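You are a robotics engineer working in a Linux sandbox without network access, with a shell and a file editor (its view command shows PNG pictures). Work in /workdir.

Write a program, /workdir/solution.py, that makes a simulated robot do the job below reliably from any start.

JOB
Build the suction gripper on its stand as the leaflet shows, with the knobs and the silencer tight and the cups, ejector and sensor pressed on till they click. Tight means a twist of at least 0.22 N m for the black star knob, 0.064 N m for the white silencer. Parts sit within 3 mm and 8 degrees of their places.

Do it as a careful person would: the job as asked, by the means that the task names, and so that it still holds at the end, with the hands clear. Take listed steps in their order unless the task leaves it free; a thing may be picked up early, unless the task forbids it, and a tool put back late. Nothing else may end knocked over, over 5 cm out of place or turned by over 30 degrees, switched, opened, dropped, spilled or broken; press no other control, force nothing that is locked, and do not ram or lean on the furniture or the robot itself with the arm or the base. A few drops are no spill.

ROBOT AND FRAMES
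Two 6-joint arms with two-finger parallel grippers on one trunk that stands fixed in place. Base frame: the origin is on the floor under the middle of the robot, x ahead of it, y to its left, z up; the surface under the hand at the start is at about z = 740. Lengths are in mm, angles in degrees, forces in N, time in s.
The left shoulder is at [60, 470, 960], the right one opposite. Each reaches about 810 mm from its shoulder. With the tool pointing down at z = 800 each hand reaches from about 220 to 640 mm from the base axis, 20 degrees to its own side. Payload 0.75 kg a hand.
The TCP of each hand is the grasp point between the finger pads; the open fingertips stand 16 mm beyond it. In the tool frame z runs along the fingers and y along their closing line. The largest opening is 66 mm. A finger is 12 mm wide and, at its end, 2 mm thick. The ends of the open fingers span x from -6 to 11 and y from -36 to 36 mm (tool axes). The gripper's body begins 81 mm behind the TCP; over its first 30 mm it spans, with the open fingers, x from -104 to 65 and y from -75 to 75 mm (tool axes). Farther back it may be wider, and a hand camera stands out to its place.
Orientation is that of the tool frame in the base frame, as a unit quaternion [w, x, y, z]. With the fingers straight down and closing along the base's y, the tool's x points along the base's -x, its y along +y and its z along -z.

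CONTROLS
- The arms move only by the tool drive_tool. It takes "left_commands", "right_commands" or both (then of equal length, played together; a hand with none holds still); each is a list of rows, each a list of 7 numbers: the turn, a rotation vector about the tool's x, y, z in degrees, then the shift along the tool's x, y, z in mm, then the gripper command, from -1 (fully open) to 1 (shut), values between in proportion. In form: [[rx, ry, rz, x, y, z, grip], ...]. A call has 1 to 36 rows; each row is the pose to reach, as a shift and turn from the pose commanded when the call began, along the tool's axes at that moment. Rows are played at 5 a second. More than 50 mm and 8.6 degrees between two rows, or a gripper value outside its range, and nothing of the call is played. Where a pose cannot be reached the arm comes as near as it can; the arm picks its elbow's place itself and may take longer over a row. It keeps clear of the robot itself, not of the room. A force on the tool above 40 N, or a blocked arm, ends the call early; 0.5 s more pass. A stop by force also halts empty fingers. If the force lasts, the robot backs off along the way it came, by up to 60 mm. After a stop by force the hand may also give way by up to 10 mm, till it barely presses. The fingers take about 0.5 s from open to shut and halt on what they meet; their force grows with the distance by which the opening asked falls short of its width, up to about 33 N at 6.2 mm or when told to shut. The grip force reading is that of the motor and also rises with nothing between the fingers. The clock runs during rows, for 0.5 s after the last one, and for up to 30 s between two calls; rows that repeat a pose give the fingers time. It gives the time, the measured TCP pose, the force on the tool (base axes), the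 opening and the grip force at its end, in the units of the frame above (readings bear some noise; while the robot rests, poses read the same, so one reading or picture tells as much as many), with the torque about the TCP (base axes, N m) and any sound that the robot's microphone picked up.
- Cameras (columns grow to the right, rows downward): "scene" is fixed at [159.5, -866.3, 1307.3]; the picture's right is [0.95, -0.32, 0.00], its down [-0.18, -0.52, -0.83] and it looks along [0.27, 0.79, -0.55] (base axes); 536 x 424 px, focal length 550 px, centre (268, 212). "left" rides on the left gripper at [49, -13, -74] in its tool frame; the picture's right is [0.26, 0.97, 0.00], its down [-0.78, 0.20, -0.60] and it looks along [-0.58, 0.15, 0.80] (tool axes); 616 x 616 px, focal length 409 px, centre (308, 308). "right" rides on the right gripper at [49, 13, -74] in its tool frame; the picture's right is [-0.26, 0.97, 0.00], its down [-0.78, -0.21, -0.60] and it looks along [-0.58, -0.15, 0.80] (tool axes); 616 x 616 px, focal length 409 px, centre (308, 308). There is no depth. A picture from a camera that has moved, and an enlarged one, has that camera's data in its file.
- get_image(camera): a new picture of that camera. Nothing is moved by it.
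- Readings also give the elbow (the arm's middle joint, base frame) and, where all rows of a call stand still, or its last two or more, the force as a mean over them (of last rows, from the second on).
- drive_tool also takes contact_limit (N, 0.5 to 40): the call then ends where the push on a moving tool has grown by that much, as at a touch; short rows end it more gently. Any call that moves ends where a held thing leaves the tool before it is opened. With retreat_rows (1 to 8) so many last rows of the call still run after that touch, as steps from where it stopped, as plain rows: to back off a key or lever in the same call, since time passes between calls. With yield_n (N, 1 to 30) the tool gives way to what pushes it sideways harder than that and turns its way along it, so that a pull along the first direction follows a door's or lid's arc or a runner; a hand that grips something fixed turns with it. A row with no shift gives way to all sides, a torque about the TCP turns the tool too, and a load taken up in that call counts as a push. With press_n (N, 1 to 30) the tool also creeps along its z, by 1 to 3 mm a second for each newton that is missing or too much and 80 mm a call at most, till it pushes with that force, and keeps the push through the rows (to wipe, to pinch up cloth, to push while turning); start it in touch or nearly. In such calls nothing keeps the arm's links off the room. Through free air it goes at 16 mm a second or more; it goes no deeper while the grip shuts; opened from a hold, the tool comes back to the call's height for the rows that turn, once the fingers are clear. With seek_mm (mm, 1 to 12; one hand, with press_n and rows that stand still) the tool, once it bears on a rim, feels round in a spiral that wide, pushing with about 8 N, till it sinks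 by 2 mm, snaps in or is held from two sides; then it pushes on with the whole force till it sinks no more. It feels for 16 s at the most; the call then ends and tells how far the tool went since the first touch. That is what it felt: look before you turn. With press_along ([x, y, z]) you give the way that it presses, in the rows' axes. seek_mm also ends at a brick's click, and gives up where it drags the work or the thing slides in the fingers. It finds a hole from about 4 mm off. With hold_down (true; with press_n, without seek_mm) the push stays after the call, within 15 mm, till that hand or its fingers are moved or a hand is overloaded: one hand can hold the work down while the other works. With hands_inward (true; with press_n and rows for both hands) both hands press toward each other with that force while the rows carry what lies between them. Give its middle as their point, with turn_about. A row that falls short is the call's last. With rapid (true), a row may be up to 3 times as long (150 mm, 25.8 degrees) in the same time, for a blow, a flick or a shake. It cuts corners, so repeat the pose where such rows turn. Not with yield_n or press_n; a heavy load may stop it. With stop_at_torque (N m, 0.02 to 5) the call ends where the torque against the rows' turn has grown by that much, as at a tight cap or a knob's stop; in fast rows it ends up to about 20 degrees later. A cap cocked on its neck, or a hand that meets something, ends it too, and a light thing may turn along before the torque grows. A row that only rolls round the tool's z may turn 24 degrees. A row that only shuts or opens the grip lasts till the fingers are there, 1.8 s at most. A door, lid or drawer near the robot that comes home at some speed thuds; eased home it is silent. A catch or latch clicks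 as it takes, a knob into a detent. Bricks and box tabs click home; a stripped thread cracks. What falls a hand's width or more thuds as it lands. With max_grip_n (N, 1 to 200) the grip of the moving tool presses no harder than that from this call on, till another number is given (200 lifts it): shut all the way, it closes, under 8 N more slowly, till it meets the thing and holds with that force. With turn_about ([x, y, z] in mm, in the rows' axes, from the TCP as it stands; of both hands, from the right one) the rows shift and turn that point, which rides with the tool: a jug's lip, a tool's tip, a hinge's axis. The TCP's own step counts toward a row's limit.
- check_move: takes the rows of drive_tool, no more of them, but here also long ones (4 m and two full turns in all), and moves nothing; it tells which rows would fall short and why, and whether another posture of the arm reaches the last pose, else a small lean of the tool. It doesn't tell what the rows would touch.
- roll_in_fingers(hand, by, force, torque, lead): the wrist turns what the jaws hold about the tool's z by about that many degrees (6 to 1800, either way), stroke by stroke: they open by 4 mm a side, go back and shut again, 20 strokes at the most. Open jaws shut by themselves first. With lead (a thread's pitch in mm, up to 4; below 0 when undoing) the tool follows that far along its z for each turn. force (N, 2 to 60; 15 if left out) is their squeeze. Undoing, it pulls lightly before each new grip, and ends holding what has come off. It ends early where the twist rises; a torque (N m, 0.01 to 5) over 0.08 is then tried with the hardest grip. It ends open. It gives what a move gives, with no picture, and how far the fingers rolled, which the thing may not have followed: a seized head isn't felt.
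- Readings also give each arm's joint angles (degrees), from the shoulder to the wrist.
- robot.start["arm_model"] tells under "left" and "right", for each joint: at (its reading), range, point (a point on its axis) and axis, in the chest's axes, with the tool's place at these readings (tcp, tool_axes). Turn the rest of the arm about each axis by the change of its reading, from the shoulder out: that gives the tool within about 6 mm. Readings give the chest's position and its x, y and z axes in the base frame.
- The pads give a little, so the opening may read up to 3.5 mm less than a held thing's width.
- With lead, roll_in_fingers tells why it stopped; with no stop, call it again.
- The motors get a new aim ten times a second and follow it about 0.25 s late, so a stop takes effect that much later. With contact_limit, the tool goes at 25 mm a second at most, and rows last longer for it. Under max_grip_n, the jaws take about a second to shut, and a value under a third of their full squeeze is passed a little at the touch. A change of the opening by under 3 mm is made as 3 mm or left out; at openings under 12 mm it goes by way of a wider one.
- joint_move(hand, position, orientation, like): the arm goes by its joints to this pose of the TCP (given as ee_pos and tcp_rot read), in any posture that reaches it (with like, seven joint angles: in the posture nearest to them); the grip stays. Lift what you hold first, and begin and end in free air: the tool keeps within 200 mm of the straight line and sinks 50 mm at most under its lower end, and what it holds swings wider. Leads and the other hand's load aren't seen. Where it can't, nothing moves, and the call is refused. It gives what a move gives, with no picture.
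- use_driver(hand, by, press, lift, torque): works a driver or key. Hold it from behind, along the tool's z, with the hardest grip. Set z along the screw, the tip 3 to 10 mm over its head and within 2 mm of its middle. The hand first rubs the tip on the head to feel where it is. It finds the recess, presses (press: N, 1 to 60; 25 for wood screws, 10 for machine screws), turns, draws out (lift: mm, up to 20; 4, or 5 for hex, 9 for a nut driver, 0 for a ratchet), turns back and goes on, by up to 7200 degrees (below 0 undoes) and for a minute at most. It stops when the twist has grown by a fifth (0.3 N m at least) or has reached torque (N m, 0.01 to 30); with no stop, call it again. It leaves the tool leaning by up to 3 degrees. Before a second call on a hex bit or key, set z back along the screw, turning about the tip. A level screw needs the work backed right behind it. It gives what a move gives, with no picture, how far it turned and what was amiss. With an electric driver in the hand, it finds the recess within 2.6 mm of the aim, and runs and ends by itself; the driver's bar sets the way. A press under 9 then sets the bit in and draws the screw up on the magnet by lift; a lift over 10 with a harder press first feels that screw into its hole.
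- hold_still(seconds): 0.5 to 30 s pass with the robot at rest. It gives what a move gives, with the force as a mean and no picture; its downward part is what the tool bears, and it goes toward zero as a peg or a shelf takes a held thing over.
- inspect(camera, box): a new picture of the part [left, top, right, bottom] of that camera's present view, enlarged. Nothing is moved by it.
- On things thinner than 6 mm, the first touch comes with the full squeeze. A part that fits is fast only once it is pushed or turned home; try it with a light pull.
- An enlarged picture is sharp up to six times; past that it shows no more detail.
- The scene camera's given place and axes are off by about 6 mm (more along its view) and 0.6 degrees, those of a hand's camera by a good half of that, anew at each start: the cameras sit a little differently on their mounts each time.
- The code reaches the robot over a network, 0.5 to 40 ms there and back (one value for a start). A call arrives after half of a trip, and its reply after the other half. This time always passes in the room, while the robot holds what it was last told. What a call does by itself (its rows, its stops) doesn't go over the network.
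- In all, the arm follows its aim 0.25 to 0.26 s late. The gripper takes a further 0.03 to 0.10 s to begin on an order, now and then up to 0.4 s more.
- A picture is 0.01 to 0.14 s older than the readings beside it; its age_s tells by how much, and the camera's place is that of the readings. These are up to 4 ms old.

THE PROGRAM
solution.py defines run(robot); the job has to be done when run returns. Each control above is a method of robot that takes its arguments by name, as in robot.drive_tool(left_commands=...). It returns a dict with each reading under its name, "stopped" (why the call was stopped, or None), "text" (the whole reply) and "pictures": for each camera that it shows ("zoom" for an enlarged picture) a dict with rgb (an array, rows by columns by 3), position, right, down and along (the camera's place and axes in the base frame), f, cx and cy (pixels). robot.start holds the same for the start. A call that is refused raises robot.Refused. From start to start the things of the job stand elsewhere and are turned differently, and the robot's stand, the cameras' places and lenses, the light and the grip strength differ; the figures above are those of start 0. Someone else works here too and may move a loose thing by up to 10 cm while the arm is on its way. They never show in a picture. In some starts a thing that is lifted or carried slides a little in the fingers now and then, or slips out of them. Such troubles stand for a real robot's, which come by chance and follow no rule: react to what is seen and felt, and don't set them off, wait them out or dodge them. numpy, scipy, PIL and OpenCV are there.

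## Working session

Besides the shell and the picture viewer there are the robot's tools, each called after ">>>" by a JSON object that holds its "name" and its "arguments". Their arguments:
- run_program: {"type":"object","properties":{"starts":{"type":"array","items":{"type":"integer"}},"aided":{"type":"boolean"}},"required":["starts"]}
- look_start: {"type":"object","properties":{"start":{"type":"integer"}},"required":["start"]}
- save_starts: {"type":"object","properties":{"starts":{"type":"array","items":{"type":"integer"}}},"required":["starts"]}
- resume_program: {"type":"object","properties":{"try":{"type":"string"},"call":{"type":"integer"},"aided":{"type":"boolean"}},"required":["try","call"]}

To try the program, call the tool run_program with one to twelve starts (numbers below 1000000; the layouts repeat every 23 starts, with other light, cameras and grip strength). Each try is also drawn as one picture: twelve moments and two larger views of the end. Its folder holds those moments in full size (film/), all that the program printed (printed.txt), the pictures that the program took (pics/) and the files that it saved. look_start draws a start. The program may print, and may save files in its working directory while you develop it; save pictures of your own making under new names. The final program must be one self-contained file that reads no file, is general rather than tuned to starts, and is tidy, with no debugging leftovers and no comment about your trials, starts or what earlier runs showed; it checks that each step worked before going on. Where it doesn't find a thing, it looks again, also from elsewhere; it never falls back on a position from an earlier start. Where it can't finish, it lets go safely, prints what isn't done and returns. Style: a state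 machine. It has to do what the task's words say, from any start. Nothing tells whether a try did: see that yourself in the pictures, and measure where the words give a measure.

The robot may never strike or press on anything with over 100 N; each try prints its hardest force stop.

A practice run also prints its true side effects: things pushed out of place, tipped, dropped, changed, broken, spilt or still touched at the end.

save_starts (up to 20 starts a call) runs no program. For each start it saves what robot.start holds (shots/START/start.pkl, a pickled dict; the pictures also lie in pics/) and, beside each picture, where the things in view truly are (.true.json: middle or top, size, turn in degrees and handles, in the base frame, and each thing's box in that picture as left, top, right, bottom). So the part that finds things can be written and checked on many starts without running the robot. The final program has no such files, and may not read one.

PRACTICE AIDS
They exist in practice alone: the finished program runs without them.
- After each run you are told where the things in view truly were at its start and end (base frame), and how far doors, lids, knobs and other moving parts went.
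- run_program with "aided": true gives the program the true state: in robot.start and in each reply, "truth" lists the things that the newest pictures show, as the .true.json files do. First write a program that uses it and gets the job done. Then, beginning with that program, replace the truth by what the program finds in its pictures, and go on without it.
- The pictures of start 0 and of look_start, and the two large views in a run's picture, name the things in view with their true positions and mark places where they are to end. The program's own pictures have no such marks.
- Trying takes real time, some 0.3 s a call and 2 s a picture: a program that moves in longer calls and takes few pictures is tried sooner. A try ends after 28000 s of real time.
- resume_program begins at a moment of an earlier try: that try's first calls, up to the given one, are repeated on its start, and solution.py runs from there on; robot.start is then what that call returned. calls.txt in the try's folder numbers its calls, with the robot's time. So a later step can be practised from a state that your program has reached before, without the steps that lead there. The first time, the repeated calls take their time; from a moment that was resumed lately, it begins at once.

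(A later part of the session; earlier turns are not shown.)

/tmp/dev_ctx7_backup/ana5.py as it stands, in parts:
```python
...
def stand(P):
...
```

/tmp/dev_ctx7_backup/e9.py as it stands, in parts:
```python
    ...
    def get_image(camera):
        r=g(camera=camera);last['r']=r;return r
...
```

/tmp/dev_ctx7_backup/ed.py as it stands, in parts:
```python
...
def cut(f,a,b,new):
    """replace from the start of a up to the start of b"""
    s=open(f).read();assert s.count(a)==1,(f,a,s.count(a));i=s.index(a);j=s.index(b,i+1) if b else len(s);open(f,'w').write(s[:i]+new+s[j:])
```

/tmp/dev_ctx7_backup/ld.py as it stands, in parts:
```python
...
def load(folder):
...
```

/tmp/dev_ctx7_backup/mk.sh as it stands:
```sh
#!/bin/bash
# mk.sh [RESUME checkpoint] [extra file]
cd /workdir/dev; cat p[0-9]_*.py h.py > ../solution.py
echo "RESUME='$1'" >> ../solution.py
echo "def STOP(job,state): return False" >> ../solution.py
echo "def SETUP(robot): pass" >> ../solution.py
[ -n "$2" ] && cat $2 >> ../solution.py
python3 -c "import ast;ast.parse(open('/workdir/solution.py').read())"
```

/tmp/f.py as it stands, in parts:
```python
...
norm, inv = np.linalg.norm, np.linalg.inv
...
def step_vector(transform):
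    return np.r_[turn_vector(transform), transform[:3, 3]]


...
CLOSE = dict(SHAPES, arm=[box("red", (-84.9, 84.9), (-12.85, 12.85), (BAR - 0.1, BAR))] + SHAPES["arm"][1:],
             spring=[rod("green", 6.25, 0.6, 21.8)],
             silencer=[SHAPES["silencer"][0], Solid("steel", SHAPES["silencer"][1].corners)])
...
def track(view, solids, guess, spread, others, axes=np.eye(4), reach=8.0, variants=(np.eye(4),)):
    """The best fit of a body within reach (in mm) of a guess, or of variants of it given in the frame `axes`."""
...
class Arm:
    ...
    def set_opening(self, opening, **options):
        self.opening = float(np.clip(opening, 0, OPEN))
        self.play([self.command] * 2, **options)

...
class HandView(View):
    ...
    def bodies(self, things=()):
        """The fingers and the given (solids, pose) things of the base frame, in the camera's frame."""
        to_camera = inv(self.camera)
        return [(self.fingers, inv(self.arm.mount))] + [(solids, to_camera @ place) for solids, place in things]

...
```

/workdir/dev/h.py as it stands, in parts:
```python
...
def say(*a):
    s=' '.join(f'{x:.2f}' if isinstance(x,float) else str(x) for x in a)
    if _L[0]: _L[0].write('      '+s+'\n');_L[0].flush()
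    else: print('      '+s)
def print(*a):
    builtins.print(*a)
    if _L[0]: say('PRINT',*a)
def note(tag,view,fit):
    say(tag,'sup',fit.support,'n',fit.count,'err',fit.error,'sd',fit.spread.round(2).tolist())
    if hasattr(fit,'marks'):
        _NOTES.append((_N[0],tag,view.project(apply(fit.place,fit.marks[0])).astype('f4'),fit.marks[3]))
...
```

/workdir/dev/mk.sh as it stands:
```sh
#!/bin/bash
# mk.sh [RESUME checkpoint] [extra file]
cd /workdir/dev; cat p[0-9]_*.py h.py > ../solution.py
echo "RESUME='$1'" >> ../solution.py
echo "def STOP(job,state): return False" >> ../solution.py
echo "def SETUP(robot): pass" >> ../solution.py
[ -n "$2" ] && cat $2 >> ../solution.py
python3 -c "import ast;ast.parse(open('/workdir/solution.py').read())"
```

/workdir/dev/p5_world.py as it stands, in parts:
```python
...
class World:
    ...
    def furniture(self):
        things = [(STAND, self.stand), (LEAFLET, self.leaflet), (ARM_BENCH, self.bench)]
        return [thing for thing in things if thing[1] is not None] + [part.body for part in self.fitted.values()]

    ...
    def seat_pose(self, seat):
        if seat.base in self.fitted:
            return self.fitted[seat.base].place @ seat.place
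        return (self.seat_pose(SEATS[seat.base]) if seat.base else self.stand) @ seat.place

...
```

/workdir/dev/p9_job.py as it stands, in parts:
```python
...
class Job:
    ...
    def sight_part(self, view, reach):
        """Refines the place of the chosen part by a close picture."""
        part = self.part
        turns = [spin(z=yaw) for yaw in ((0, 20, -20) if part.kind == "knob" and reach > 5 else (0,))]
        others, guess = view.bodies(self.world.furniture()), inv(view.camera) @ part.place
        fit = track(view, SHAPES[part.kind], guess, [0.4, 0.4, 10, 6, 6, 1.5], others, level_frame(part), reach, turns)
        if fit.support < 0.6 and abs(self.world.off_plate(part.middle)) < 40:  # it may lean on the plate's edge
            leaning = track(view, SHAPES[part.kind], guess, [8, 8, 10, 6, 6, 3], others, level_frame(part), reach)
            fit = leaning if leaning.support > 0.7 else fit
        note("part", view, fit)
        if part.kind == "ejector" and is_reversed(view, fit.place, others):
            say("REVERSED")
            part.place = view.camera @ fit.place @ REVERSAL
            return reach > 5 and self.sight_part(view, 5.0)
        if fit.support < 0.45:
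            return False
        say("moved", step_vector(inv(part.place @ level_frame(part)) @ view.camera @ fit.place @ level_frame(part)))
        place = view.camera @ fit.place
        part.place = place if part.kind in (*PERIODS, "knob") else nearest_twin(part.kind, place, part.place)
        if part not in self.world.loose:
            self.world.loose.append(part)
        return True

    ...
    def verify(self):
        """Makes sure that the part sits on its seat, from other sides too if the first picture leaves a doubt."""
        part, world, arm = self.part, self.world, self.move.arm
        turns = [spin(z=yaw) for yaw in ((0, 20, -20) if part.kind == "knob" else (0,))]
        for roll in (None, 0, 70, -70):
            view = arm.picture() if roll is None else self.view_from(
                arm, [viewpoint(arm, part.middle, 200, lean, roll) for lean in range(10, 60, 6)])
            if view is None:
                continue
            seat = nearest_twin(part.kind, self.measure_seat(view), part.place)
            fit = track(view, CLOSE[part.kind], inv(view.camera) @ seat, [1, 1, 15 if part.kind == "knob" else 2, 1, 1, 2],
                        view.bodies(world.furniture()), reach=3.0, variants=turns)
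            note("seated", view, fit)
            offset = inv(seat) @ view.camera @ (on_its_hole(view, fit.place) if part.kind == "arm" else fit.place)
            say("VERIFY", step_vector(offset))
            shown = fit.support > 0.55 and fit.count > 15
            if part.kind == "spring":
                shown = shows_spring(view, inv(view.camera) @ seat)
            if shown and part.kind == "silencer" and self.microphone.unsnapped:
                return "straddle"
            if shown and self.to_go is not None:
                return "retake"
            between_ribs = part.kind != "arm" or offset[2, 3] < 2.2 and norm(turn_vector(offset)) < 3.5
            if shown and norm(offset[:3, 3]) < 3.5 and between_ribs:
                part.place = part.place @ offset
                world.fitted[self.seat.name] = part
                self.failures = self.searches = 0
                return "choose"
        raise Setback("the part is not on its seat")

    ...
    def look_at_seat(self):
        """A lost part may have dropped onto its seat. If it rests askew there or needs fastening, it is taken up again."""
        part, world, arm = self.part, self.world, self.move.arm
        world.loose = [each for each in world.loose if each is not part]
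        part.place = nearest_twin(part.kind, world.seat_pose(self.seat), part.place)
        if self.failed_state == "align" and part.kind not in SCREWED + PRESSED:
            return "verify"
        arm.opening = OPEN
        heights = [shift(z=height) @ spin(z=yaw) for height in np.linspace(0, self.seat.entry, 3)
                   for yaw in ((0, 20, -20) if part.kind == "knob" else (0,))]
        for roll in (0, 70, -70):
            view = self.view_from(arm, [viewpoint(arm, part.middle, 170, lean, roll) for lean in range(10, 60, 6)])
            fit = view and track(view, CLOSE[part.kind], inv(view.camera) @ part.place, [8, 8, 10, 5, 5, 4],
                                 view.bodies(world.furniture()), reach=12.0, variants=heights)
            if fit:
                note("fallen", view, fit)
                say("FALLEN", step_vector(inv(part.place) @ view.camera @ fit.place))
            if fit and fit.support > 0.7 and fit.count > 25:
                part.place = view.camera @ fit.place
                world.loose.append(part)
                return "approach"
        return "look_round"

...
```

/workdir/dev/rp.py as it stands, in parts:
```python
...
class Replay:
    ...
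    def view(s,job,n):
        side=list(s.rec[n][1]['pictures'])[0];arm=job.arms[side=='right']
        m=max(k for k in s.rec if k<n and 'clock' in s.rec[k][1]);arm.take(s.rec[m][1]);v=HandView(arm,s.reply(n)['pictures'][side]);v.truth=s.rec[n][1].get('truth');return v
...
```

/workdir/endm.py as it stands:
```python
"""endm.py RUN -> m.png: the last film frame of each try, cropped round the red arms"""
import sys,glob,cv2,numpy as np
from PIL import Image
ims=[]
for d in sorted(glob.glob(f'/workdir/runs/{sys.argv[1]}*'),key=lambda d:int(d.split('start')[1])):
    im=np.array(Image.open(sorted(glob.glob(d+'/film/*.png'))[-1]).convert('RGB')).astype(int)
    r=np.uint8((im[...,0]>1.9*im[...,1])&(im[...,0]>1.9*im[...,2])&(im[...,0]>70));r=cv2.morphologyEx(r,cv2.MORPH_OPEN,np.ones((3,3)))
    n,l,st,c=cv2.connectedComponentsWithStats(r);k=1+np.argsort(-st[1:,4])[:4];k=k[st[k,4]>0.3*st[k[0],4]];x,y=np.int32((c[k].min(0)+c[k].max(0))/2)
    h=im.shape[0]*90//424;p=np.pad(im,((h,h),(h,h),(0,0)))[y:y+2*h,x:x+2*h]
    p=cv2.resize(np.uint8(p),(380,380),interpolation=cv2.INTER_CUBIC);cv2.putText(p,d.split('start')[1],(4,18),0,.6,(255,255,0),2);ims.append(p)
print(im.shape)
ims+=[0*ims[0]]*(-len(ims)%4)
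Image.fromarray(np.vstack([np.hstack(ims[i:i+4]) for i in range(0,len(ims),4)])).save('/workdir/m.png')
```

```bash
cd /workdir/dev && sed -n 275,370p p9_job.py; cat h.py; cat ed.py
```

```text
    def measure_load(self, view):
        load, arm = view.arm.load, view.arm
        others, pads = view.bodies(self.world.furniture()), inv(load.place) @ shift(*self.move.grasp.pad)
        spread = [0.7, 1.5, 10 if load.kind == "knob" else 1.5, 2.5, 0.4, 3]
        fit = track(view, arm.load_solids, inv(arm.mount) @ load.place, spread, others, pads, 5.0)
        if fit.support < 0.75:
            note("load0", view, fit)
            slides = [shift(*-way * view.tool[2, :3]) @ spin(y=tilt) for way in (0, 8, -8) for tilt in (0, 12, -12)]
            slid = track(view, arm.load_solids, inv(arm.mount) @ load.place, [1, 10, 2, 6, 0.5, 6], others, pads, 6.0, slides)
            fit = slid if slid.support > fit.support + 0.08 else fit
        note("load", view, fit)
        say("in hand", step_vector(arm.mount @ fit.place @ self.move.put))
        if fit.support > 0.5:
            load.place = arm.mount @ (on_its_hole(view, fit.place) if load.kind == "arm" and self.move.seated else fit.place)
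        require(fit.support > 0.5 or not self.move.seated, "the part does not show in the fingers")

    def measure_seat(self, view):
        """The seat's pose as this picture shows it: first the whole stand is fitted, then what carries the seat."""
        world, seat, load = self.world, self.seat, view.arm.load
        held = [self.part.body if load is None else (view.arm.load_solids, view.tool @ load.place)]
        fitted = [part.body for part in world.fitted.values()]
        fit = track(view, STAND, inv(view.camera) @ world.stand, [0.3, 0.3, 0.3, 2, 2, 1.5], view.bodies(held + fitted),
                    inv(world.stand) @ world.seat_pose(seat), 6.0)
        note("stand", view, fit)
        require(fit.support > 0.4 or fit.expected < 120, "the stand is not where it was")
        drift = view.camera @ fit.place @ inv(world.stand) if fit.support > 0.4 and fit.count > 25 else np.eye(4)
        say("drift", step_vector(inv(world.seat_pose(seat)) @ drift @ world.seat_pose(seat)))
        base = world.fitted.get(seat.base)
        solids, place = (CLOSE[base.kind], base.place) if base else (ON_BEAM, world.stand)
        others = [(STAND if base else CRADLE, drift @ world.stand)]
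        others += [(SHAPES[part.kind], drift @ part.place) for part in world.fitted.values() if part is not base]
        fit = track(view, solids, inv(view.camera) @ drift @ place, [0.3, 0.3, 0.8, 1.5, 1.5, 0.4], view.bodies(held + others),
                    shift(*seat.place[:3, 3]), 4.0)
        note("base", view, fit)
        say("base", step_vector(inv(drift @ place @ seat.place) @ view.camera @ fit.place @ seat.place))
        return (view.camera @ fit.place if fit.count > 12 else drift @ place) @ seat.place

    def measure(self):
        """Looks at the load and at its goal; gives the load's offset from the goal, in the base frame."""
        move, arm = self.move, self.move.arm
        require(arm.width > move.grasp.least, "the part has left the fingers")
        view = arm.picture()
        self.measure_load(view)
        held = view.tool @ arm.load.place
        self.goal = nearest_twin(arm.load.kind, self.measure_seat(view) if move.seated else move.goal, held)
        self.target = self.goal @ inv(arm.load.place)
        self.offset = (held - self.goal)[:3, 3]
        say("OFFSET", self.offset, turn_vector(held @ inv(self.goal)))
        return self.offset

    def align(self):
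        move, arm = self.move, self.move.arm
        entry = self.seat.entry if move.seated else 0.0
        require(self.go(arm, shift(z=entry + HOVER) @ move.goal @ move.put), "the way is blocked")
        self.measure()
        if not move.seated:
            return "set_down"
        aim = next_aim(self.misses)
        for attempt in range(4):
            require(arm.settle(shift(*aim, entry + 6) @ self.target, -EZ, 0.8), "the hand does not settle over the seat")
            if norm(self.measure()[:2] - aim) < 0.9 + 0.25 * attempt:
                break
        return "insert"

    def set_down(self):
        arm = self.move.arm
        require(arm.settle(shift(z=HOVER - 4) @ self.target, -EZ, 3.0), "the hand does not settle over the table")
        arm.descend(shift(z=-1.5) @ self.target, 3.0, 1)
        say("down miss", (arm.tool - self.target)[:3, 3])
        return "release"

    def insert(self):
        """Lowers the part; where it comes down on a rim, it is lifted to be aimed a little to the side."""
        seat, arm = self.seat, self.move.arm
        aimed = self.offset
        self.microphone.unsnapped |= seat.kind in PRESSED
        arm.descend(shift(z=seat.entry - 6) @ self.target, 3.0, 0)
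        touched = self.measure()
        if touched[2] > seat.entry - 2.5 and norm(touched[:2]) < ASTRAY:
            arm.advance(-4 * EZ, 2.0)
            self.measure()
        if self.offset[2] > seat.entry - 2.5 or norm(self.offset[:2]) >= ASTRAY:
            self.misses.append(np.linspace(aimed + np.clip((touched - aimed) / 2, -1, 1), self.offset, 3)[:, :2])
            require(len(self.misses) % 6, "the part does not go on")
            arm.advance(EZ * HOVER)
            return "align"
        if seat.kind in SCREWED:
            return "screw"
        short = arm.descend(self.target, nudges=1)
        say("insert miss", (arm.tool - self.target)[:3, 3])
        require(norm((arm.tool - self.target)[:2, 3]) < ASTRAY + 2.5, "the part has skidded off its seat")
        if seat.kind in PRESSED:
            return "press"
        require(short < 9, "the part does not go down")
        return "release"



# ================= dev harness
import resource,builtins,pickle,time,io,os,sys,traceback
np.set_printoptions(precision=1,suppress=True,linewidth=170)
_L=[None];_N=[0];_NOTES=[];_LAST={}
def say(*a):
    s=' '.join(f'{x:.2f}' if isinstance(x,float) else str(x) for x in a)
    if _L[0]: _L[0].write('      '+s+'\n');_L[0].flush()
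    else: print('      '+s)
def print(*a):
    builtins.print(*a)
    if _L[0]: say('PRINT',*a)
def note(tag,view,fit):
    say(tag,'sup',fit.support,'n',fit.count,'err',fit.error,'sd',fit.spread.round(2).tolist())
    if hasattr(fit,'marks'):
        _NOTES.append((_N[0],tag,view.project(apply(fit.place,fit.marks[0])).astype('f4'),fit.marks[3]))
class _P(pickle.Pickler):
    def persistent_id(s,o):
        if isinstance(o,type) and globals().get(o.__name__) is o: return o.__name__
        if isinstance(o,_R): return '@robot'
class _U(pickle.Unpickler):
    def persistent_load(s,i): return s.robot if i=='@robot' else globals()[i]
class _R:
    def __init__(s,robot): s.r=robot;s.start=robot.start;s.Refused=robot.Refused;s.rec=[];s.job=None
    def __getattr__(s,k):
        f=getattr(s.r,k)
        def call(**kw):
            r=f(**kw);_N[0]+=1;_LAST['r']=r
            if r.get('truth'): _LAST['truth']=r['truth']
            s.rec.append((_N[0],k,{a:({c:{x:y for x,y in p.items() if x!='rgb'} for c,p in b.items()} if a=='pictures' else b) for a,b in r.items()}))
            side=kw.get('hand') or kw.get('camera') or ('left' if 'left_commands' in kw else 'right')
            o={a:(len(b) if a.endswith('commands') else b) for a,b in kw.items() if a not in('hand','camera','press_along','rapid','stop_at_torque')}
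            ex=[l for l in r['text'].split('\n') if l.strip() and not l.startswith(('left_','right_','clock','chest','left joints allow','right joints allow','stops so far','stopped in'))] if k!='get_image' else []
            if _L[0] and 'clock' not in r: _L[0].write(f'  {_N[0]} pic {side[0]}\n')
            elif _L[0]:
                _L[0].write(f"  {_N[0]} {r['clock']:.0f}s {k[:5]} {side[0]} {' '.join(f'{a[:7]}={b}' for a,b in o.items())} p{r[side+'_ee_pos']} F{r.get(side+'_mean force',r[side+'_wrist_force'])} M{r[side+'_moment']} w{r[side+'_grip_width']} g{r[side+'_finger_force']} {r['stopped'] or ''} {' | '.join(ex)}\n");_L[0].flush()
            return r
        return call
def _save(job,state):
    sights,job.world.sights=job.world.sights,[];reps=[a.reply for a in job.arms]
    for a in job.arms: a.reply={k:v for k,v in a.reply.items() if k!='pictures'}
    with open(f'ck_{_N[0]}_{state}.pkl','wb') as f: _P(f).dump((job,state,_N[0]))
    job.world.sights=sights
def _load(path,robot):
    u=_U(open(path,'rb'));u.robot=robot;job,state,_N[0]=u.load();job.troubles=(Setback,robot.Refused,ValueError,IndexError)
    if not hasattr(job,'microphone'):
        job.microphone=Microphone();job.microphone.unsnapped=any(getattr(a,'unsnapped',False) for a in job.arms)
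        for a in job.arms: a.microphone=job.microphone
    return job,state
def run(robot):
    R=_R(robot);_L[0]=open('log.txt','w')
    SETUP(robot)
    if RESUME and robot.start['clock']>0:
        job,state=_load(RESUME,R)
        for k,v in dict(searches=0,failed_state=None,misses=[],to_go=None).items(): setattr(job,k,getattr(job,k,v))
        R.start=pickle.load(open(os.path.dirname(RESUME)+'/start.pkl','rb'))
    else: job,state=Job(R),'locate_stand'
    pickle.dump(R.start,open('start.pkl','wb'))
    try:
        while state not in('done','stop','give_up') and not STOP(job,state):
            _L[0].write(f"{state} {job.seat.name if job.seat else ''} @{_N[0]}\n")
            if state not in('locate_stand','calibrate','survey'): _save(job,state)
            if state=='grasp': m=job.move;say('move',m.arm.side,'lean',m.grasp.lean,'w',m.grasp.width,m.openings,'pad',m.grasp.pad,'cost',float(m.cost),'seated',m.seated,'at',job.part.middle)
            state=job.step(state)
        _save(job,state)
    except Exception: print(traceback.format_exc()[-900:])
    finally: pickle.dump((R.rec,_NOTES),open('rec.pkl','wb'))
    print(state,_N[0],len(job.world.fitted),'cpu',round(time.process_time()),'MB',resource.getrusage(0).ru_maxrss//1024)
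def sub(f,a,b):
    s=open(f).read();assert s.count(a)==1,(f,a,s.count(a));open(f,'w').write(s.replace(a,b))
def cut(f,a,b,new):
    """replace from the start of a up to the start of b"""
    s=open(f).read();assert s.count(a)==1,(f,a,s.count(a));i=s.index(a);j=s.index(b,i+1) if b else len(s);open(f,'w').write(s[:i]+new+s[j:])
```

```bash
cd /workdir && python3 endm.py 053; ls shots | head -3; python3 -c "
import json,glob
f=sorted(glob.glob('shots/*/*true.json')+glob.glob('shots/*/pics/*true.json'))[0]
d=json.load(open(f)); print(f,type(d)); print(json.dumps(d)[:1500])"
```

```text
(400, 640, 3)
0
1
10
shots/0/pics/000_left.true.json <class 'dict'>
{"time_s": 0.0, "things": [{"name": "green spring", "centre": [282.0, 51.0, 751.0], "size": [13.0, 13.0, 22.0], "yaw": 8.0, "tilt": 0, "foot_top_z": [740.0, 762.0], "box": [202, 0, 224, 7]}, {"name": "red cross arm", "centre": [293.0, 291.0, 769.0], "size": [26.0, 170.0, 58.0], "yaw": 178.0, "tilt": 0, "foot_top_z": [740.0, 798.0], "box": [415, 60, 616, 173]}, {"name": "red cross arm", "centre": [439.0, -327.0, 769.0], "size": [26.0, 170.0, 58.0], "yaw": 88.0, "tilt": 0, "foot_top_z": [740.0, 798.0]}, {"name": "green spring", "centre": [383.0, 207.0, 751.0], "size": [13.0, 13.0, 22.0], "yaw": 109.0, "tilt": 0, "foot_top_z": [740.0, 762.0], "box": [370, 193, 390, 217]}, {"name": "green spring", "centre": [352.0, -380.0, 751.0], "size": [13.0, 13.0, 22.0], "yaw": -180.0, "tilt": 0, "foot_top_z": [740.0, 762.0]}, {"name": "brass collar", "centre": [672.0, 312.0, 746.0], "size": [16.0, 16.0, 12.0], "yaw": -124.0, "tilt": 0, "foot_top_z": [740.0, 752.0], "box": [365, 432, 379, 448]}, {"name": "brass collar", "centre": [404.0, 397.0, 746.0], "size": [16.0, 16.0, 12.0], "yaw": -12.0, "tilt": 0, "foot_top_z": [740.0, 752.0], "box":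 [544, 265, 568, 286]}, {"name": "brass collar", "centre": [458.0, -387.0, 746.0], "size": [16.0, 16.0, 12.0], "yaw": -145.0, "tilt": 0, "foot_top_z": [740.0, 752.0]}, {"name": "green spring", "centre": [515.0, -47.0, 751.0], "size": [13.0, 13.0, 22.0], "yaw": -8.0, "tilt": 0, "foot_top_z": [740.0, 762.0]}, {"name": "brass collar", "centre": [618.0, -192.0,
```

View /workdir/m.png

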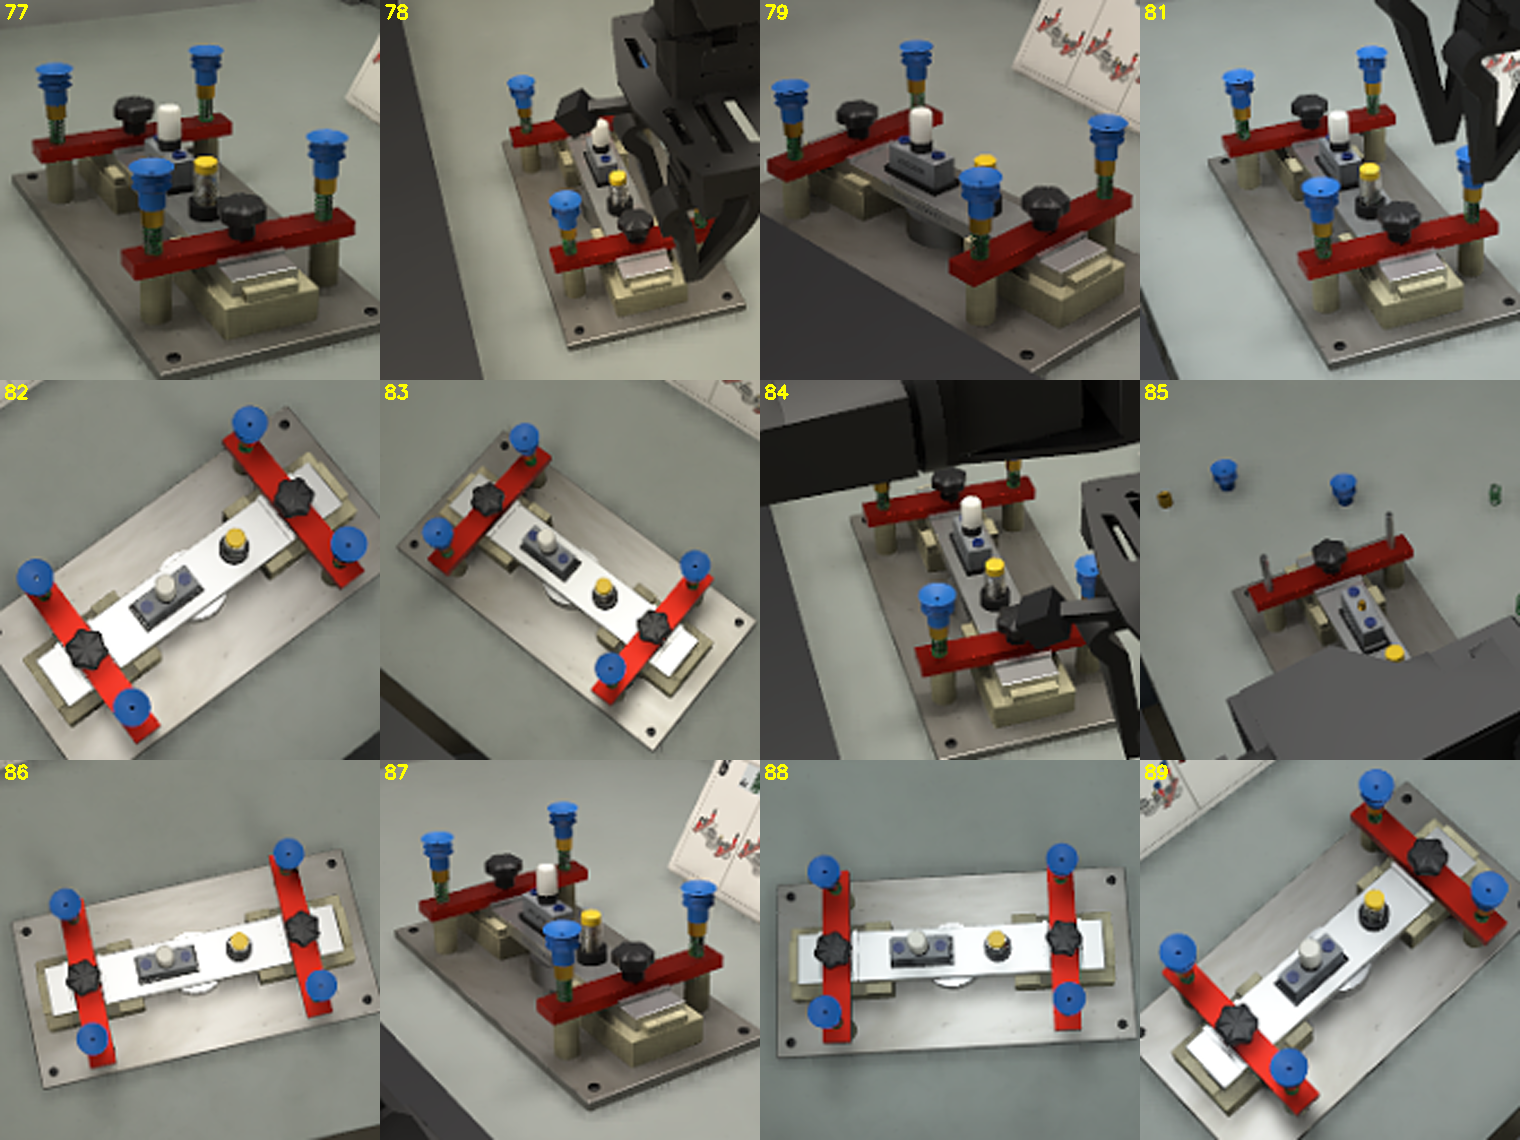

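```bash
cd /workdir/dev && python3 - <<'E'
from ed import *
cut('p9_job.py','''            fit = view and track(view, CLOSE[part.kind], inv(view.camera) @ part.place, [8, 8, 10, 5, 5, 4],''','''                part.place = view.camera @ fit.place
                world.loose.append(part)''','''            if view is None:
                continue
            fit = track(view, CLOSE[part.kind], inv(view.camera) @ part.place, [8, 8, 10, 5, 5, 4],
                        view.bodies(world.furniture()), reach=12.0, variants=heights)
            note("fallen", view, fit)
            say("FALLEN", step_vector(inv(part.place) @ view.camera @ fit.place))
            if fit.support > 0.7 and fit.count > 25:
''')
E
cat > x_drop.py <<'E'
_measure=Job.measure
_dropped=set();_count={}
def _drop_measure(self):
    name=self.seat.name;arm=self.move.arm
    if self.move.seated and name not in _dropped and name in DROPS(self):
        _count[name]=_count.get(name,0)+1
        if _count[name]==1+(len(name)+int(self.world.stand[1,3]/7))%2:
            _dropped.add(name);w=arm.width
            arm.set_opening(w+8);arm.set_opening(0)
            v=self.robot.get_image(camera=arm.side)
            tr=v.get('truth',[]);tr=tr.get('things',[]) if isinstance(tr,dict) else tr
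            s=self.world.seat_pose(self.seat)[:3,3]
            say("DROPPED",name,_count[name],s,[(t.get('name'),t.get('centre'),t.get('tilt')) for t in tr if self.seat.kind in t.get('name','') and norm(np.array(t.get('centre',[0,0,0]))[:2]-s[:2])<90])
    return _measure(self)
Job.measure=_drop_measure
def DROPS(job):
    k=int(abs(job.world.stand[0,3]))%2
    return [{"left cross arm","sensor","ejector","silencer","first left spring","first right collar","first left cup"},{"right star knob","sensor","ejector","second right spring","second left collar","second right cup"}][k]
E
python3 fin.py /tmp/f3.py; grep -n "Seat(" p*.py | head -20; sed -n '/^STEPS/,/^$/p' p5_world.py; cat p8_plan.py
```

```text
2124 lines
once: []
attrs never read: set()
unused in find_leaflet {'row'}
p8_plan.py:16:    steps = [[Seat(f"{end} cross arm", "arm", None, shift(0, y, BEAM), 24) for end, y in ends.items()],
p8_plan.py:17:             [Seat(f"{end} star knob", "knob", None, shift(0, y, BEAM + BAR), 11.5) for end, y in ends.items()],
p8_plan.py:18:             [Seat("sensor", "sensor", None, shift(0, RING_Y, BEAM), 12),
p8_plan.py:19:              Seat("ejector", "ejector", None, shift(0, FRAME_Y, BEAM) @ spin(z=90), 5.5)],
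p8_plan.py:20:             [Seat("silencer", "silencer", "ejector", shift(z=26), 9)]]
p8_plan.py:23:        steps.append([Seat(f"{pin} {end} {kind}", kind, f"{end} cross arm", shift(x, 0, height), PIN_TOP - height)


# ---------------------------------------------------------------- seats and grasps

class Seat:
    """Where one part belongs, in the frame of the stand or of the part on another seat."""

    def __init__(self, name, kind, base, place, entry):
        self.name, self.kind, self.base, self.place = name, kind, base, place
        self.entry = entry  # how high above the seat the part first meets what it goes onto


def leaflet_steps():
    """The seats in the order of the leaflet; within one step the order is free."""
    ends = {"left": STUD_Y, "right": -STUD_Y}
    steps = [[Seat(f"{end} cross arm", "arm", None, shift(0, y, BEAM), 24) for end, y in ends.items()],
             [Seat(f"{end} star knob", "knob", None, shift(0, y, BEAM + BAR), 11.5) for end, y in ends.items()],
             [Seat("sensor", "sensor", None, shift(0, RING_Y, BEAM), 12),
              Seat("ejector", "ejector", None, shift(0, FRAME_Y, BEAM) @ spin(z=90), 5.5)],
             [Seat("silencer", "silencer", "ejector", shift(z=26), 9)]]
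    height = BAR
    for kind in ("spring", "collar", "cup"):
        steps.append([Seat(f"{pin} {end} {kind}", kind, f"{end} cross arm", shift(x, 0, height), PIN_TOP - height)
                      for end in ends for pin, x in (("first", PIN_X), ("second", -PIN_X))])
        height += HEIGHTS[kind]
    return steps


STEPS = leaflet_steps()
SEATS = {seat.name: seat for seats in STEPS for seat in seats}
SCREWED, PRESSED = ("knob", "silencer"), ("sensor", "ejector", "cup")


class Pinch:
    """A place where the fingers can take a part, by the pose of an upright hand there."""

    def __init__(self, frame, width, depths, cost=0.0, at_seat=0.0, skew=0):
        self.frame, self.width, self.depths = frame, width, depths
        self.cost, self.at_seat = cost, at_seat
        self.skew = skew  # fingers that close this far askew on a lying part turn it square to them


def across(height, x=0.0, yaw=0):
    return tool_down((x, 0, height), yaw)


def end_to_end(kind):
    return Pinch(shift(z=HEIGHTS[kind] / 2) @ spin(x=90) @ across(0), HEIGHTS[kind], (4,), 1, np.inf, 24)


PINCHES = {
    "arm": [Pinch(across(8, x), 26, (4,), abs(x) / 25) for x in (0, 25, -25)]
    + [Pinch(across(24, PIN_X, yaw), 8, (9,), 2, np.inf) for yaw in (90, -90)],
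    "knob": [Pinch(across(20), 34, (9, 5))],
    "sensor": [Pinch(across(31), 18, (9, 4)), Pinch(across(22), 18, (4,), 1, np.inf, 48), end_to_end("sensor")],
    "ejector": [Pinch(across(18), 22, (9,)), Pinch(across(16, yaw=90), 56, (8, 5), 0.5, 1, 12), end_to_end("ejector")],
    "silencer": [Pinch(across(23), 18, (9, 4)), Pinch(across(17), 18, (4,), 1, np.inf, 48), end_to_end("silencer")],
    "spring": [Pinch(across(15), 13, (8, 4, 1.5), skew=12)],
    "collar": [Pinch(across(7), 16, (4.5, 2.5), skew=12)],
    "cup": [Pinch(across(21.5), 30, (9, 4), skew=12)],
}
LEANS = np.array([0, 4, 8, 15, 22, 30, 38, 42, 45, 48, 52, 60, 75, 90, 110, 128, 132, 135, 138, 142, 160, 180])
# The lean of the hand against the part that costs as much at the seat as a third of a regrasp.
SEAT_LEANS = {"arm": 12, "knob": 15, "silencer": 15, "sensor": 15, "ejector": 15, "cup": 15, "spring": 20, "collar": 20}
RETAKE = 4.0  # cost of letting go of a part that is started on its thread, to turn it with a less leaning hand
REGRASP = 3.0  # cost of putting a part down and taking it anew
RISE = 28.0  # the open fingers wait this high above a pinch
OPEN_TABLE = 215.0  # from this far ahead of the robot on, a hand can come straight down
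HOVER = 16.0  # a part waits this high above what it goes onto
LANDMARKS = [(x, y, BEAM) for x in (-PIN_X, -24, 24, PIN_X) for y in np.linspace(-150, 150, 9)]
HAND_HULL = hand_points(40)[ConvexHull(hand_points(40)).vertices]


def upward(place):
    """The way of a hand that leaves a place, for each mm of height: straight up, but aslant from under the robot's bench."""
    return EZ + EX * np.clip((OPEN_TABLE - place[0, 3]) / RISE, 0, 1.2)


class Grasp:
    """One way to hold a part: the tool's poses in the part's frame that the part's symmetry makes alike."""

    def __init__(self, kind, pinch, lean, depth):
        self.width, self.skew = pinch.width, pinch.skew
        self.lean, self.least = lean, 12.0 if kind == "cup" else self.width - 5.5  # a smaller opening shows empty fingers
        self.pad = np.array([0.0 if kind in SCREWED and abs(lean) < 10 else 2.5, 0, TIP[2] - depth])
        tool = pinch.frame @ spin(y=lean) @ shift(*-self.pad)
        self.tools = np.array([spin(z=angle) @ tool for angle in range(0, 360, PERIODS.get(kind, 15))])
        self.rise = RISE + 26 * (self.width < 10)  # a pin stands far up between the fingers
        self.cost = pinch.cost + 0.15 * (pinch.depths[0] - depth)
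        self.turn_cost = (lean / 3) ** 2 if kind in SCREWED else 0.0
        steep = abs(lean) <= (22 if kind in SCREWED else 46)
        self.seat_cost = pinch.at_seat + (lean / SEAT_LEANS[kind]) ** 2 + min(self.turn_cost, RETAKE) if steep else np.inf


GRASPS = {kind: [Grasp(kind, pinch, lean, depth) for pinch in pinches for depth in pinch.depths
                 for lean in np.unique(np.r_[LEANS, -LEANS[:-1]])] for kind, pinches in PINCHES.items()}


class Move:
    """One pick and place: an arm, a grasp, the tool's poses in the part's frame at both ends, and the goal."""

    def __init__(self, arm, grasp, pick, put, openings, goal, seated, cost):
        self.arm, self.grasp, self.pick, self.put = arm, grasp, pick, put
        self.openings, self.goal, self.seated, self.cost = openings, goal, seated, cost


class Planner:
    """Finds the cheapest series of moves that takes a part to its goal, by way of free spots on the table if need be."""

    def __init__(self, world, arms, part, obstacles, unrest=0.0):
        self.world, self.arms, self.obstacles = world, arms, obstacles
        bottom = apply(part.place, SKINS[part.kind])[:, 2].min()
        floor = next((level for level in (TABLE, TABLE + PLATE) if abs(level - bottom) < 5.5), bottom)
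        self.part = part = Part(part.kind, shift(z=floor - bottom) @ part.place)
        self.upright = part.place[2, 2] > 0.9
        self.grasps = [grasp for grasp in GRASPS[part.kind] if abs(grasp.lean) <= 52 or not self.upright]
        self.holds = np.array([grasp.tools for grasp in self.grasps])
        self.unrest = unrest  # after failures, chance costs bring other grasps into play
        self.skews = [0] if self.upright else list(range(-48, 49, 12))
        self.sources = [shift(*part.middle) @ spin(z=skew) @ shift(*-part.middle) @ part.place for skew in self.skews]
        if part.kind in REVERSIBLE and not self.upright:
            self.sources += [place @ shift(z=HEIGHTS[part.kind]) @ spin(y=180) for place in self.sources]
            self.skews *= 2
        askew = [[abs(skew) / 8 if abs(skew) <= grasp.skew else np.inf for grasp in self.grasps] for skew in self.skews]
        self.picks = self.price(self.sources, RISE * upward(part.place)) + np.float32(askew)[..., None]

    def spots(self):
        """Poses in which the part can be put down on the bare table."""
        kind, places = self.part.kind, []
        radius = norm(SKINS[kind] - (0, 0, HEIGHTS[kind] / 2), axis=1).max() + 14
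        table = cv2.morphologyEx(np.uint8(self.world.table), cv2.MORPH_CLOSE, np.ones((5, 5)))
        roomy = cv2.distanceTransform(np.pad(table, 1), cv2.DIST_L2, 3)[1:-1, 1:-1] * CELL > min(radius, 60) + 15
        for centre in CELLS[::4, ::5][roomy[::4, ::5]]:
            if centre[0] < OPEN_TABLE or min(norm((centre - arm.chain.shoulder)[:2]) for arm in self.arms) > 600:
                continue
            for rest in RESTS[kind][:1 if self.upright else 2]:
                period = PERIODS.get(kind, 1) if rest[2, 2] > 0.9 else 360
                for yaw in range(0, period, 30):
                    place = shift(*centre) @ spin(z=yaw) @ rest
                    if self.obstacles.clearance(apply(place, SKINS[kind][::3]), 16.0) >= 16:
                        places.append(place)
        return places

    def price(self, places, rise=RISE * EZ):
        """Costs by arm, place, grasp and tool pose, as far as reach and the table decide them."""
        holds = self.holds
        if len(places) > 60:
            return np.concatenate([self.price(places[start:start + 60], rise) for start in range(0, len(places), 60)], axis=1)
        places = np.reshape(places, (-1, 4, 4))
        costs = np.full((len(self.arms), len(places), *holds.shape[:2]), np.inf, np.float32)
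        level, down = (np.einsum("pi,gvi->pgv", places[:, 2, :3], holds[..., :3, axis]) for axis in (1, 2))
        index = np.nonzero((abs(level) < 0.2) & (down < -0.55))
        tools = places[index[0]] @ holds[index[1:]]
        lowest = (tools[:, 2, :3] @ HAND_HULL.T).min(1) + tools[:, 2, 3]
        common = np.where(lowest > TABLE + 1.4, 1.5 * (1 + down[index]) + 30 * level[index] ** 2, np.inf)
        common += np.array([grasp.cost / 2 for grasp in self.grasps])[index[1]]
        for arm, row in zip(self.arms, costs):
            raised = shift(*rise) @ tools
            stretch = np.maximum(arm.stretch(tools), arm.stretch(raised))
            near = (stretch < REACH) & np.isfinite(common)
            joints, above, stretch = arm.solve(tools[near]), arm.solve(raised[near]), stretch[near]
            cost = common[near] + 0.6 * (np.maximum(stretch - 520, 0) / 76) ** 2 + (np.maximum(stretch - 578, 0) / 12) ** 2
            cost += 0.4 * (joints[:, 5] / 180) ** 2 + 0.3 * (joints[:, 3] / 60) ** 2 + np.maximum(25 - joints[:, 4], 0) / 20
            row[tuple(each[near] for each in index)] = np.nan_to_num(cost + 0 * above[:, 0], nan=np.inf, posinf=np.inf)
        return costs

    def squeeze(self, tool, grasp, seated, skew):
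        """The best opening of the fingers round the part, and what the nearness of other things costs there."""
        tool, gaps, enough = (shift(z=3) @ tool, (4,), 2.0) if seated else (tool, (7, 3.5), 6.0)
        options = []
        for gap in gaps:
            opening = min(OPEN, grasp.width + 2 * gap + abs(skew) * (0.3 + abs(skew) / 400))
            fingers = np.vstack([hand_points(width)[:-len(PALM)] for width in (opening, grasp.width)])
            free = min(self.obstacles.clearance(apply(tool, fingers), enough),
                       self.obstacles.clearance(apply(tool, PALM), 12.0) - 6)
            options.append((3 * (1 - free / enough) ** 2 + 0.15 * (gaps[0] - gap) if free > 0.5 else np.inf, opening))
            if free >= enough:
                break
        return min(options)

    def solve(self, goals, puts, seated):
        """The first move of the cheapest series that ends on the first goal if that is a seat, or else on any goal."""
        places, first, openings = self.sources + goals, len(self.sources), {}
        costs = np.concatenate([self.picks, puts], axis=1)
        chance = np.random.default_rng(int(100 * self.unrest))
        for shape in (costs[:, :1].shape, (len(places), 1, 1)):
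            costs += self.unrest * chance.random(shape, np.float32)
        best = costs.min(-1)
        for _ in range(1500):
            to_go = np.full(len(places), np.inf, np.float32)
            to_go[first:first + 1 if seated else None] = 0
            for _ in range(4 if seated and len(goals) > 1 else 1):
                finish = (best[:, first:] + to_go[first:, None]).min(1)
                to_go = np.minimum(to_go, REGRASP + (best + finish[:, None]).min((0, 2)))
            place, series = int(to_go[:first].argmin()), []
            total = to_go[place] - REGRASP
            if not np.isfinite(total):
                return None
            while to_go[place] > 0 and len(series) < 8:
                arm, grasp = np.unravel_index((best[:, place] + finish).argmin(), finish.shape)
                goal = first + int((best[arm, first:, grasp] + to_go[first:]).argmin())
                series += [(arm, each, grasp, int(costs[arm, each, grasp].argmin())) for each in (place, goal)]
                place = goal
            # Clearances take time, so they are checked only for the poses that come into question.
            unchecked = [key for key in dict.fromkeys(series) if key not in openings]
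            if not unchecked:
                (arm, source, grasp, pick), (_, goal, _, put) = series[:2]
                hold = self.holds[grasp, pick]
                return Move(self.arms[arm], self.grasps[grasp], inv(self.part.place) @ places[source] @ hold, hold,
                            [openings[key] for key in series[:2]], places[goal] @ self.holds[grasp, put] @ inv(hold),
                            seated and goal == first, total)
            for key in unchecked:
                extra, openings[key] = self.squeeze(places[key[1]] @ self.holds[key[2:]], self.grasps[key[2]],
                                                    seated and key[1] == first, self.skews[key[1]] if key[1] < first else 0)
                costs[key] += extra
                best[key[:3]] = costs[key[:3]].min()
        return None

    def can_pick(self):
        """Whether the fingers can get at the part with some room to spare."""
        keys = sorted(map(tuple, np.argwhere(np.isfinite(self.picks))), key=self.picks.__getitem__)
        options = (self.squeeze(self.sources[place] @ self.holds[grasp, hold], self.grasps[grasp], False, self.skews[place])
                   for _, place, grasp, hold in keys)
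        return any(cost < 1.5 for cost, _ in options)

    def blindness(self, place):
        """Costs of the tool poses round a place from which a hand's camera sees little of the stand."""
        cameras = np.array([place @ self.holds @ arm.mount for arm in self.arms])
        marks = (apply(self.world.stand, LANDMARKS) - cameras[..., None, :3, 3]) @ cameras[..., :3, :3]
        return np.maximum(1 - 4 * (abs(marks[..., :2]).max(-1) < 0.7 * marks[..., 2]).mean(-1), 0)[:, None]

    def to_seat(self, seat, direct=False):
        place = self.world.seat_pose(seat)
        puts = self.price([place], (seat.entry + HOVER) * EZ) + np.float32(self.blindness(shift(z=seat.entry) @ place))
        puts += np.array([grasp.seat_cost for grasp in self.grasps])[:, None]
        move = self.solve([place], puts, True)
        if not direct and (move is None or move.cost > REGRASP + 1):
            spots = self.spots()
            move = self.solve([place] + spots, np.concatenate([puts, self.price(spots)], axis=1), True) or move
        return move

    def to_turn(self):
        """The best hold for turning the part where it is."""
        costs = np.float32([grasp.seat_cost + grasp.turn_cost for grasp in self.grasps])
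        return self.solve([self.part.place], self.picks + costs[:, None], True)

    def aside(self):
        """A move to an open spot, far from the stand and from the other parts."""
        others = [part.middle for part in self.world.loose]
        spots = [spot for spot in self.spots() if self.world.off_plate(spot[:3, 3]) > 100]
        crowding = [max(0, 2 - norm(others - spot[:3, 3], axis=1).min() / 70) for spot in spots]
        return self.solve(spots, self.price(spots) + np.float32(crowding)[:, None, None], False) if spots else None
```

```bash
cd /workdir/dev && sed -n '/def find_leaflet/,/^    def [a-z_]*(self.*$/p' p5_world.py p6_find.py | head -50; ./mk.sh "" x_drop.py && echo built
```

```text
    def find_leaflet(self, views):
        """Searches behind the stand for the outline of a sheet that is brighter and warmer than its surroundings."""
        width, rise = SHEET[0] / 2 * EY, unit(SHEET_RISE)
        shares = np.linspace(0.05, 0.95, 8)[:, None]
        rims = [(-width + 2 * shares * width, rise)] + [(side * width + shares * SHEET_RISE, -side * EY) for side in (1, -1)]
        inner, outer = (np.vstack([rim + side * 7 * inward for rim, inward in rims]) for side in (1, -1))
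        feet = np.array([(x, y, 0) for x in np.arange(160, 400, 6.0) for y in np.arange(-180, 181, 6.0)])
        yaws = np.arange(-16, 17, 2.0)
        merit = np.zeros((len(yaws), len(feet)))
        for view in views:
            paper = cv2.GaussianBlur(view.looks @ np.float32([1.5, 0.5, 1]), (0, 0), 1.0)
            paper[view.hidden(view.bodies([(STAND, self.stand)]), 4)] = np.nan
            paper[[0, -1]] = paper[:, [0, -1]] = np.nan
            for row, yaw in zip(merit, yaws):
                inside, outside = (view.sample(paper, view.pixels(apply(self.stand, feet[:, None] + apply(spin(z=yaw), rim))))
                                   for rim in (inner, outer))
                row += np.nansum(np.tanh((inside - outside) / 0.1), axis=1)
        best, foot = np.unravel_index(merit.argmax(), merit.shape)
        self.leaflet = self.stand @ pose(feet[foot], turn(yaws[best] * EZ))

    def off_plate(self, points):
built
```

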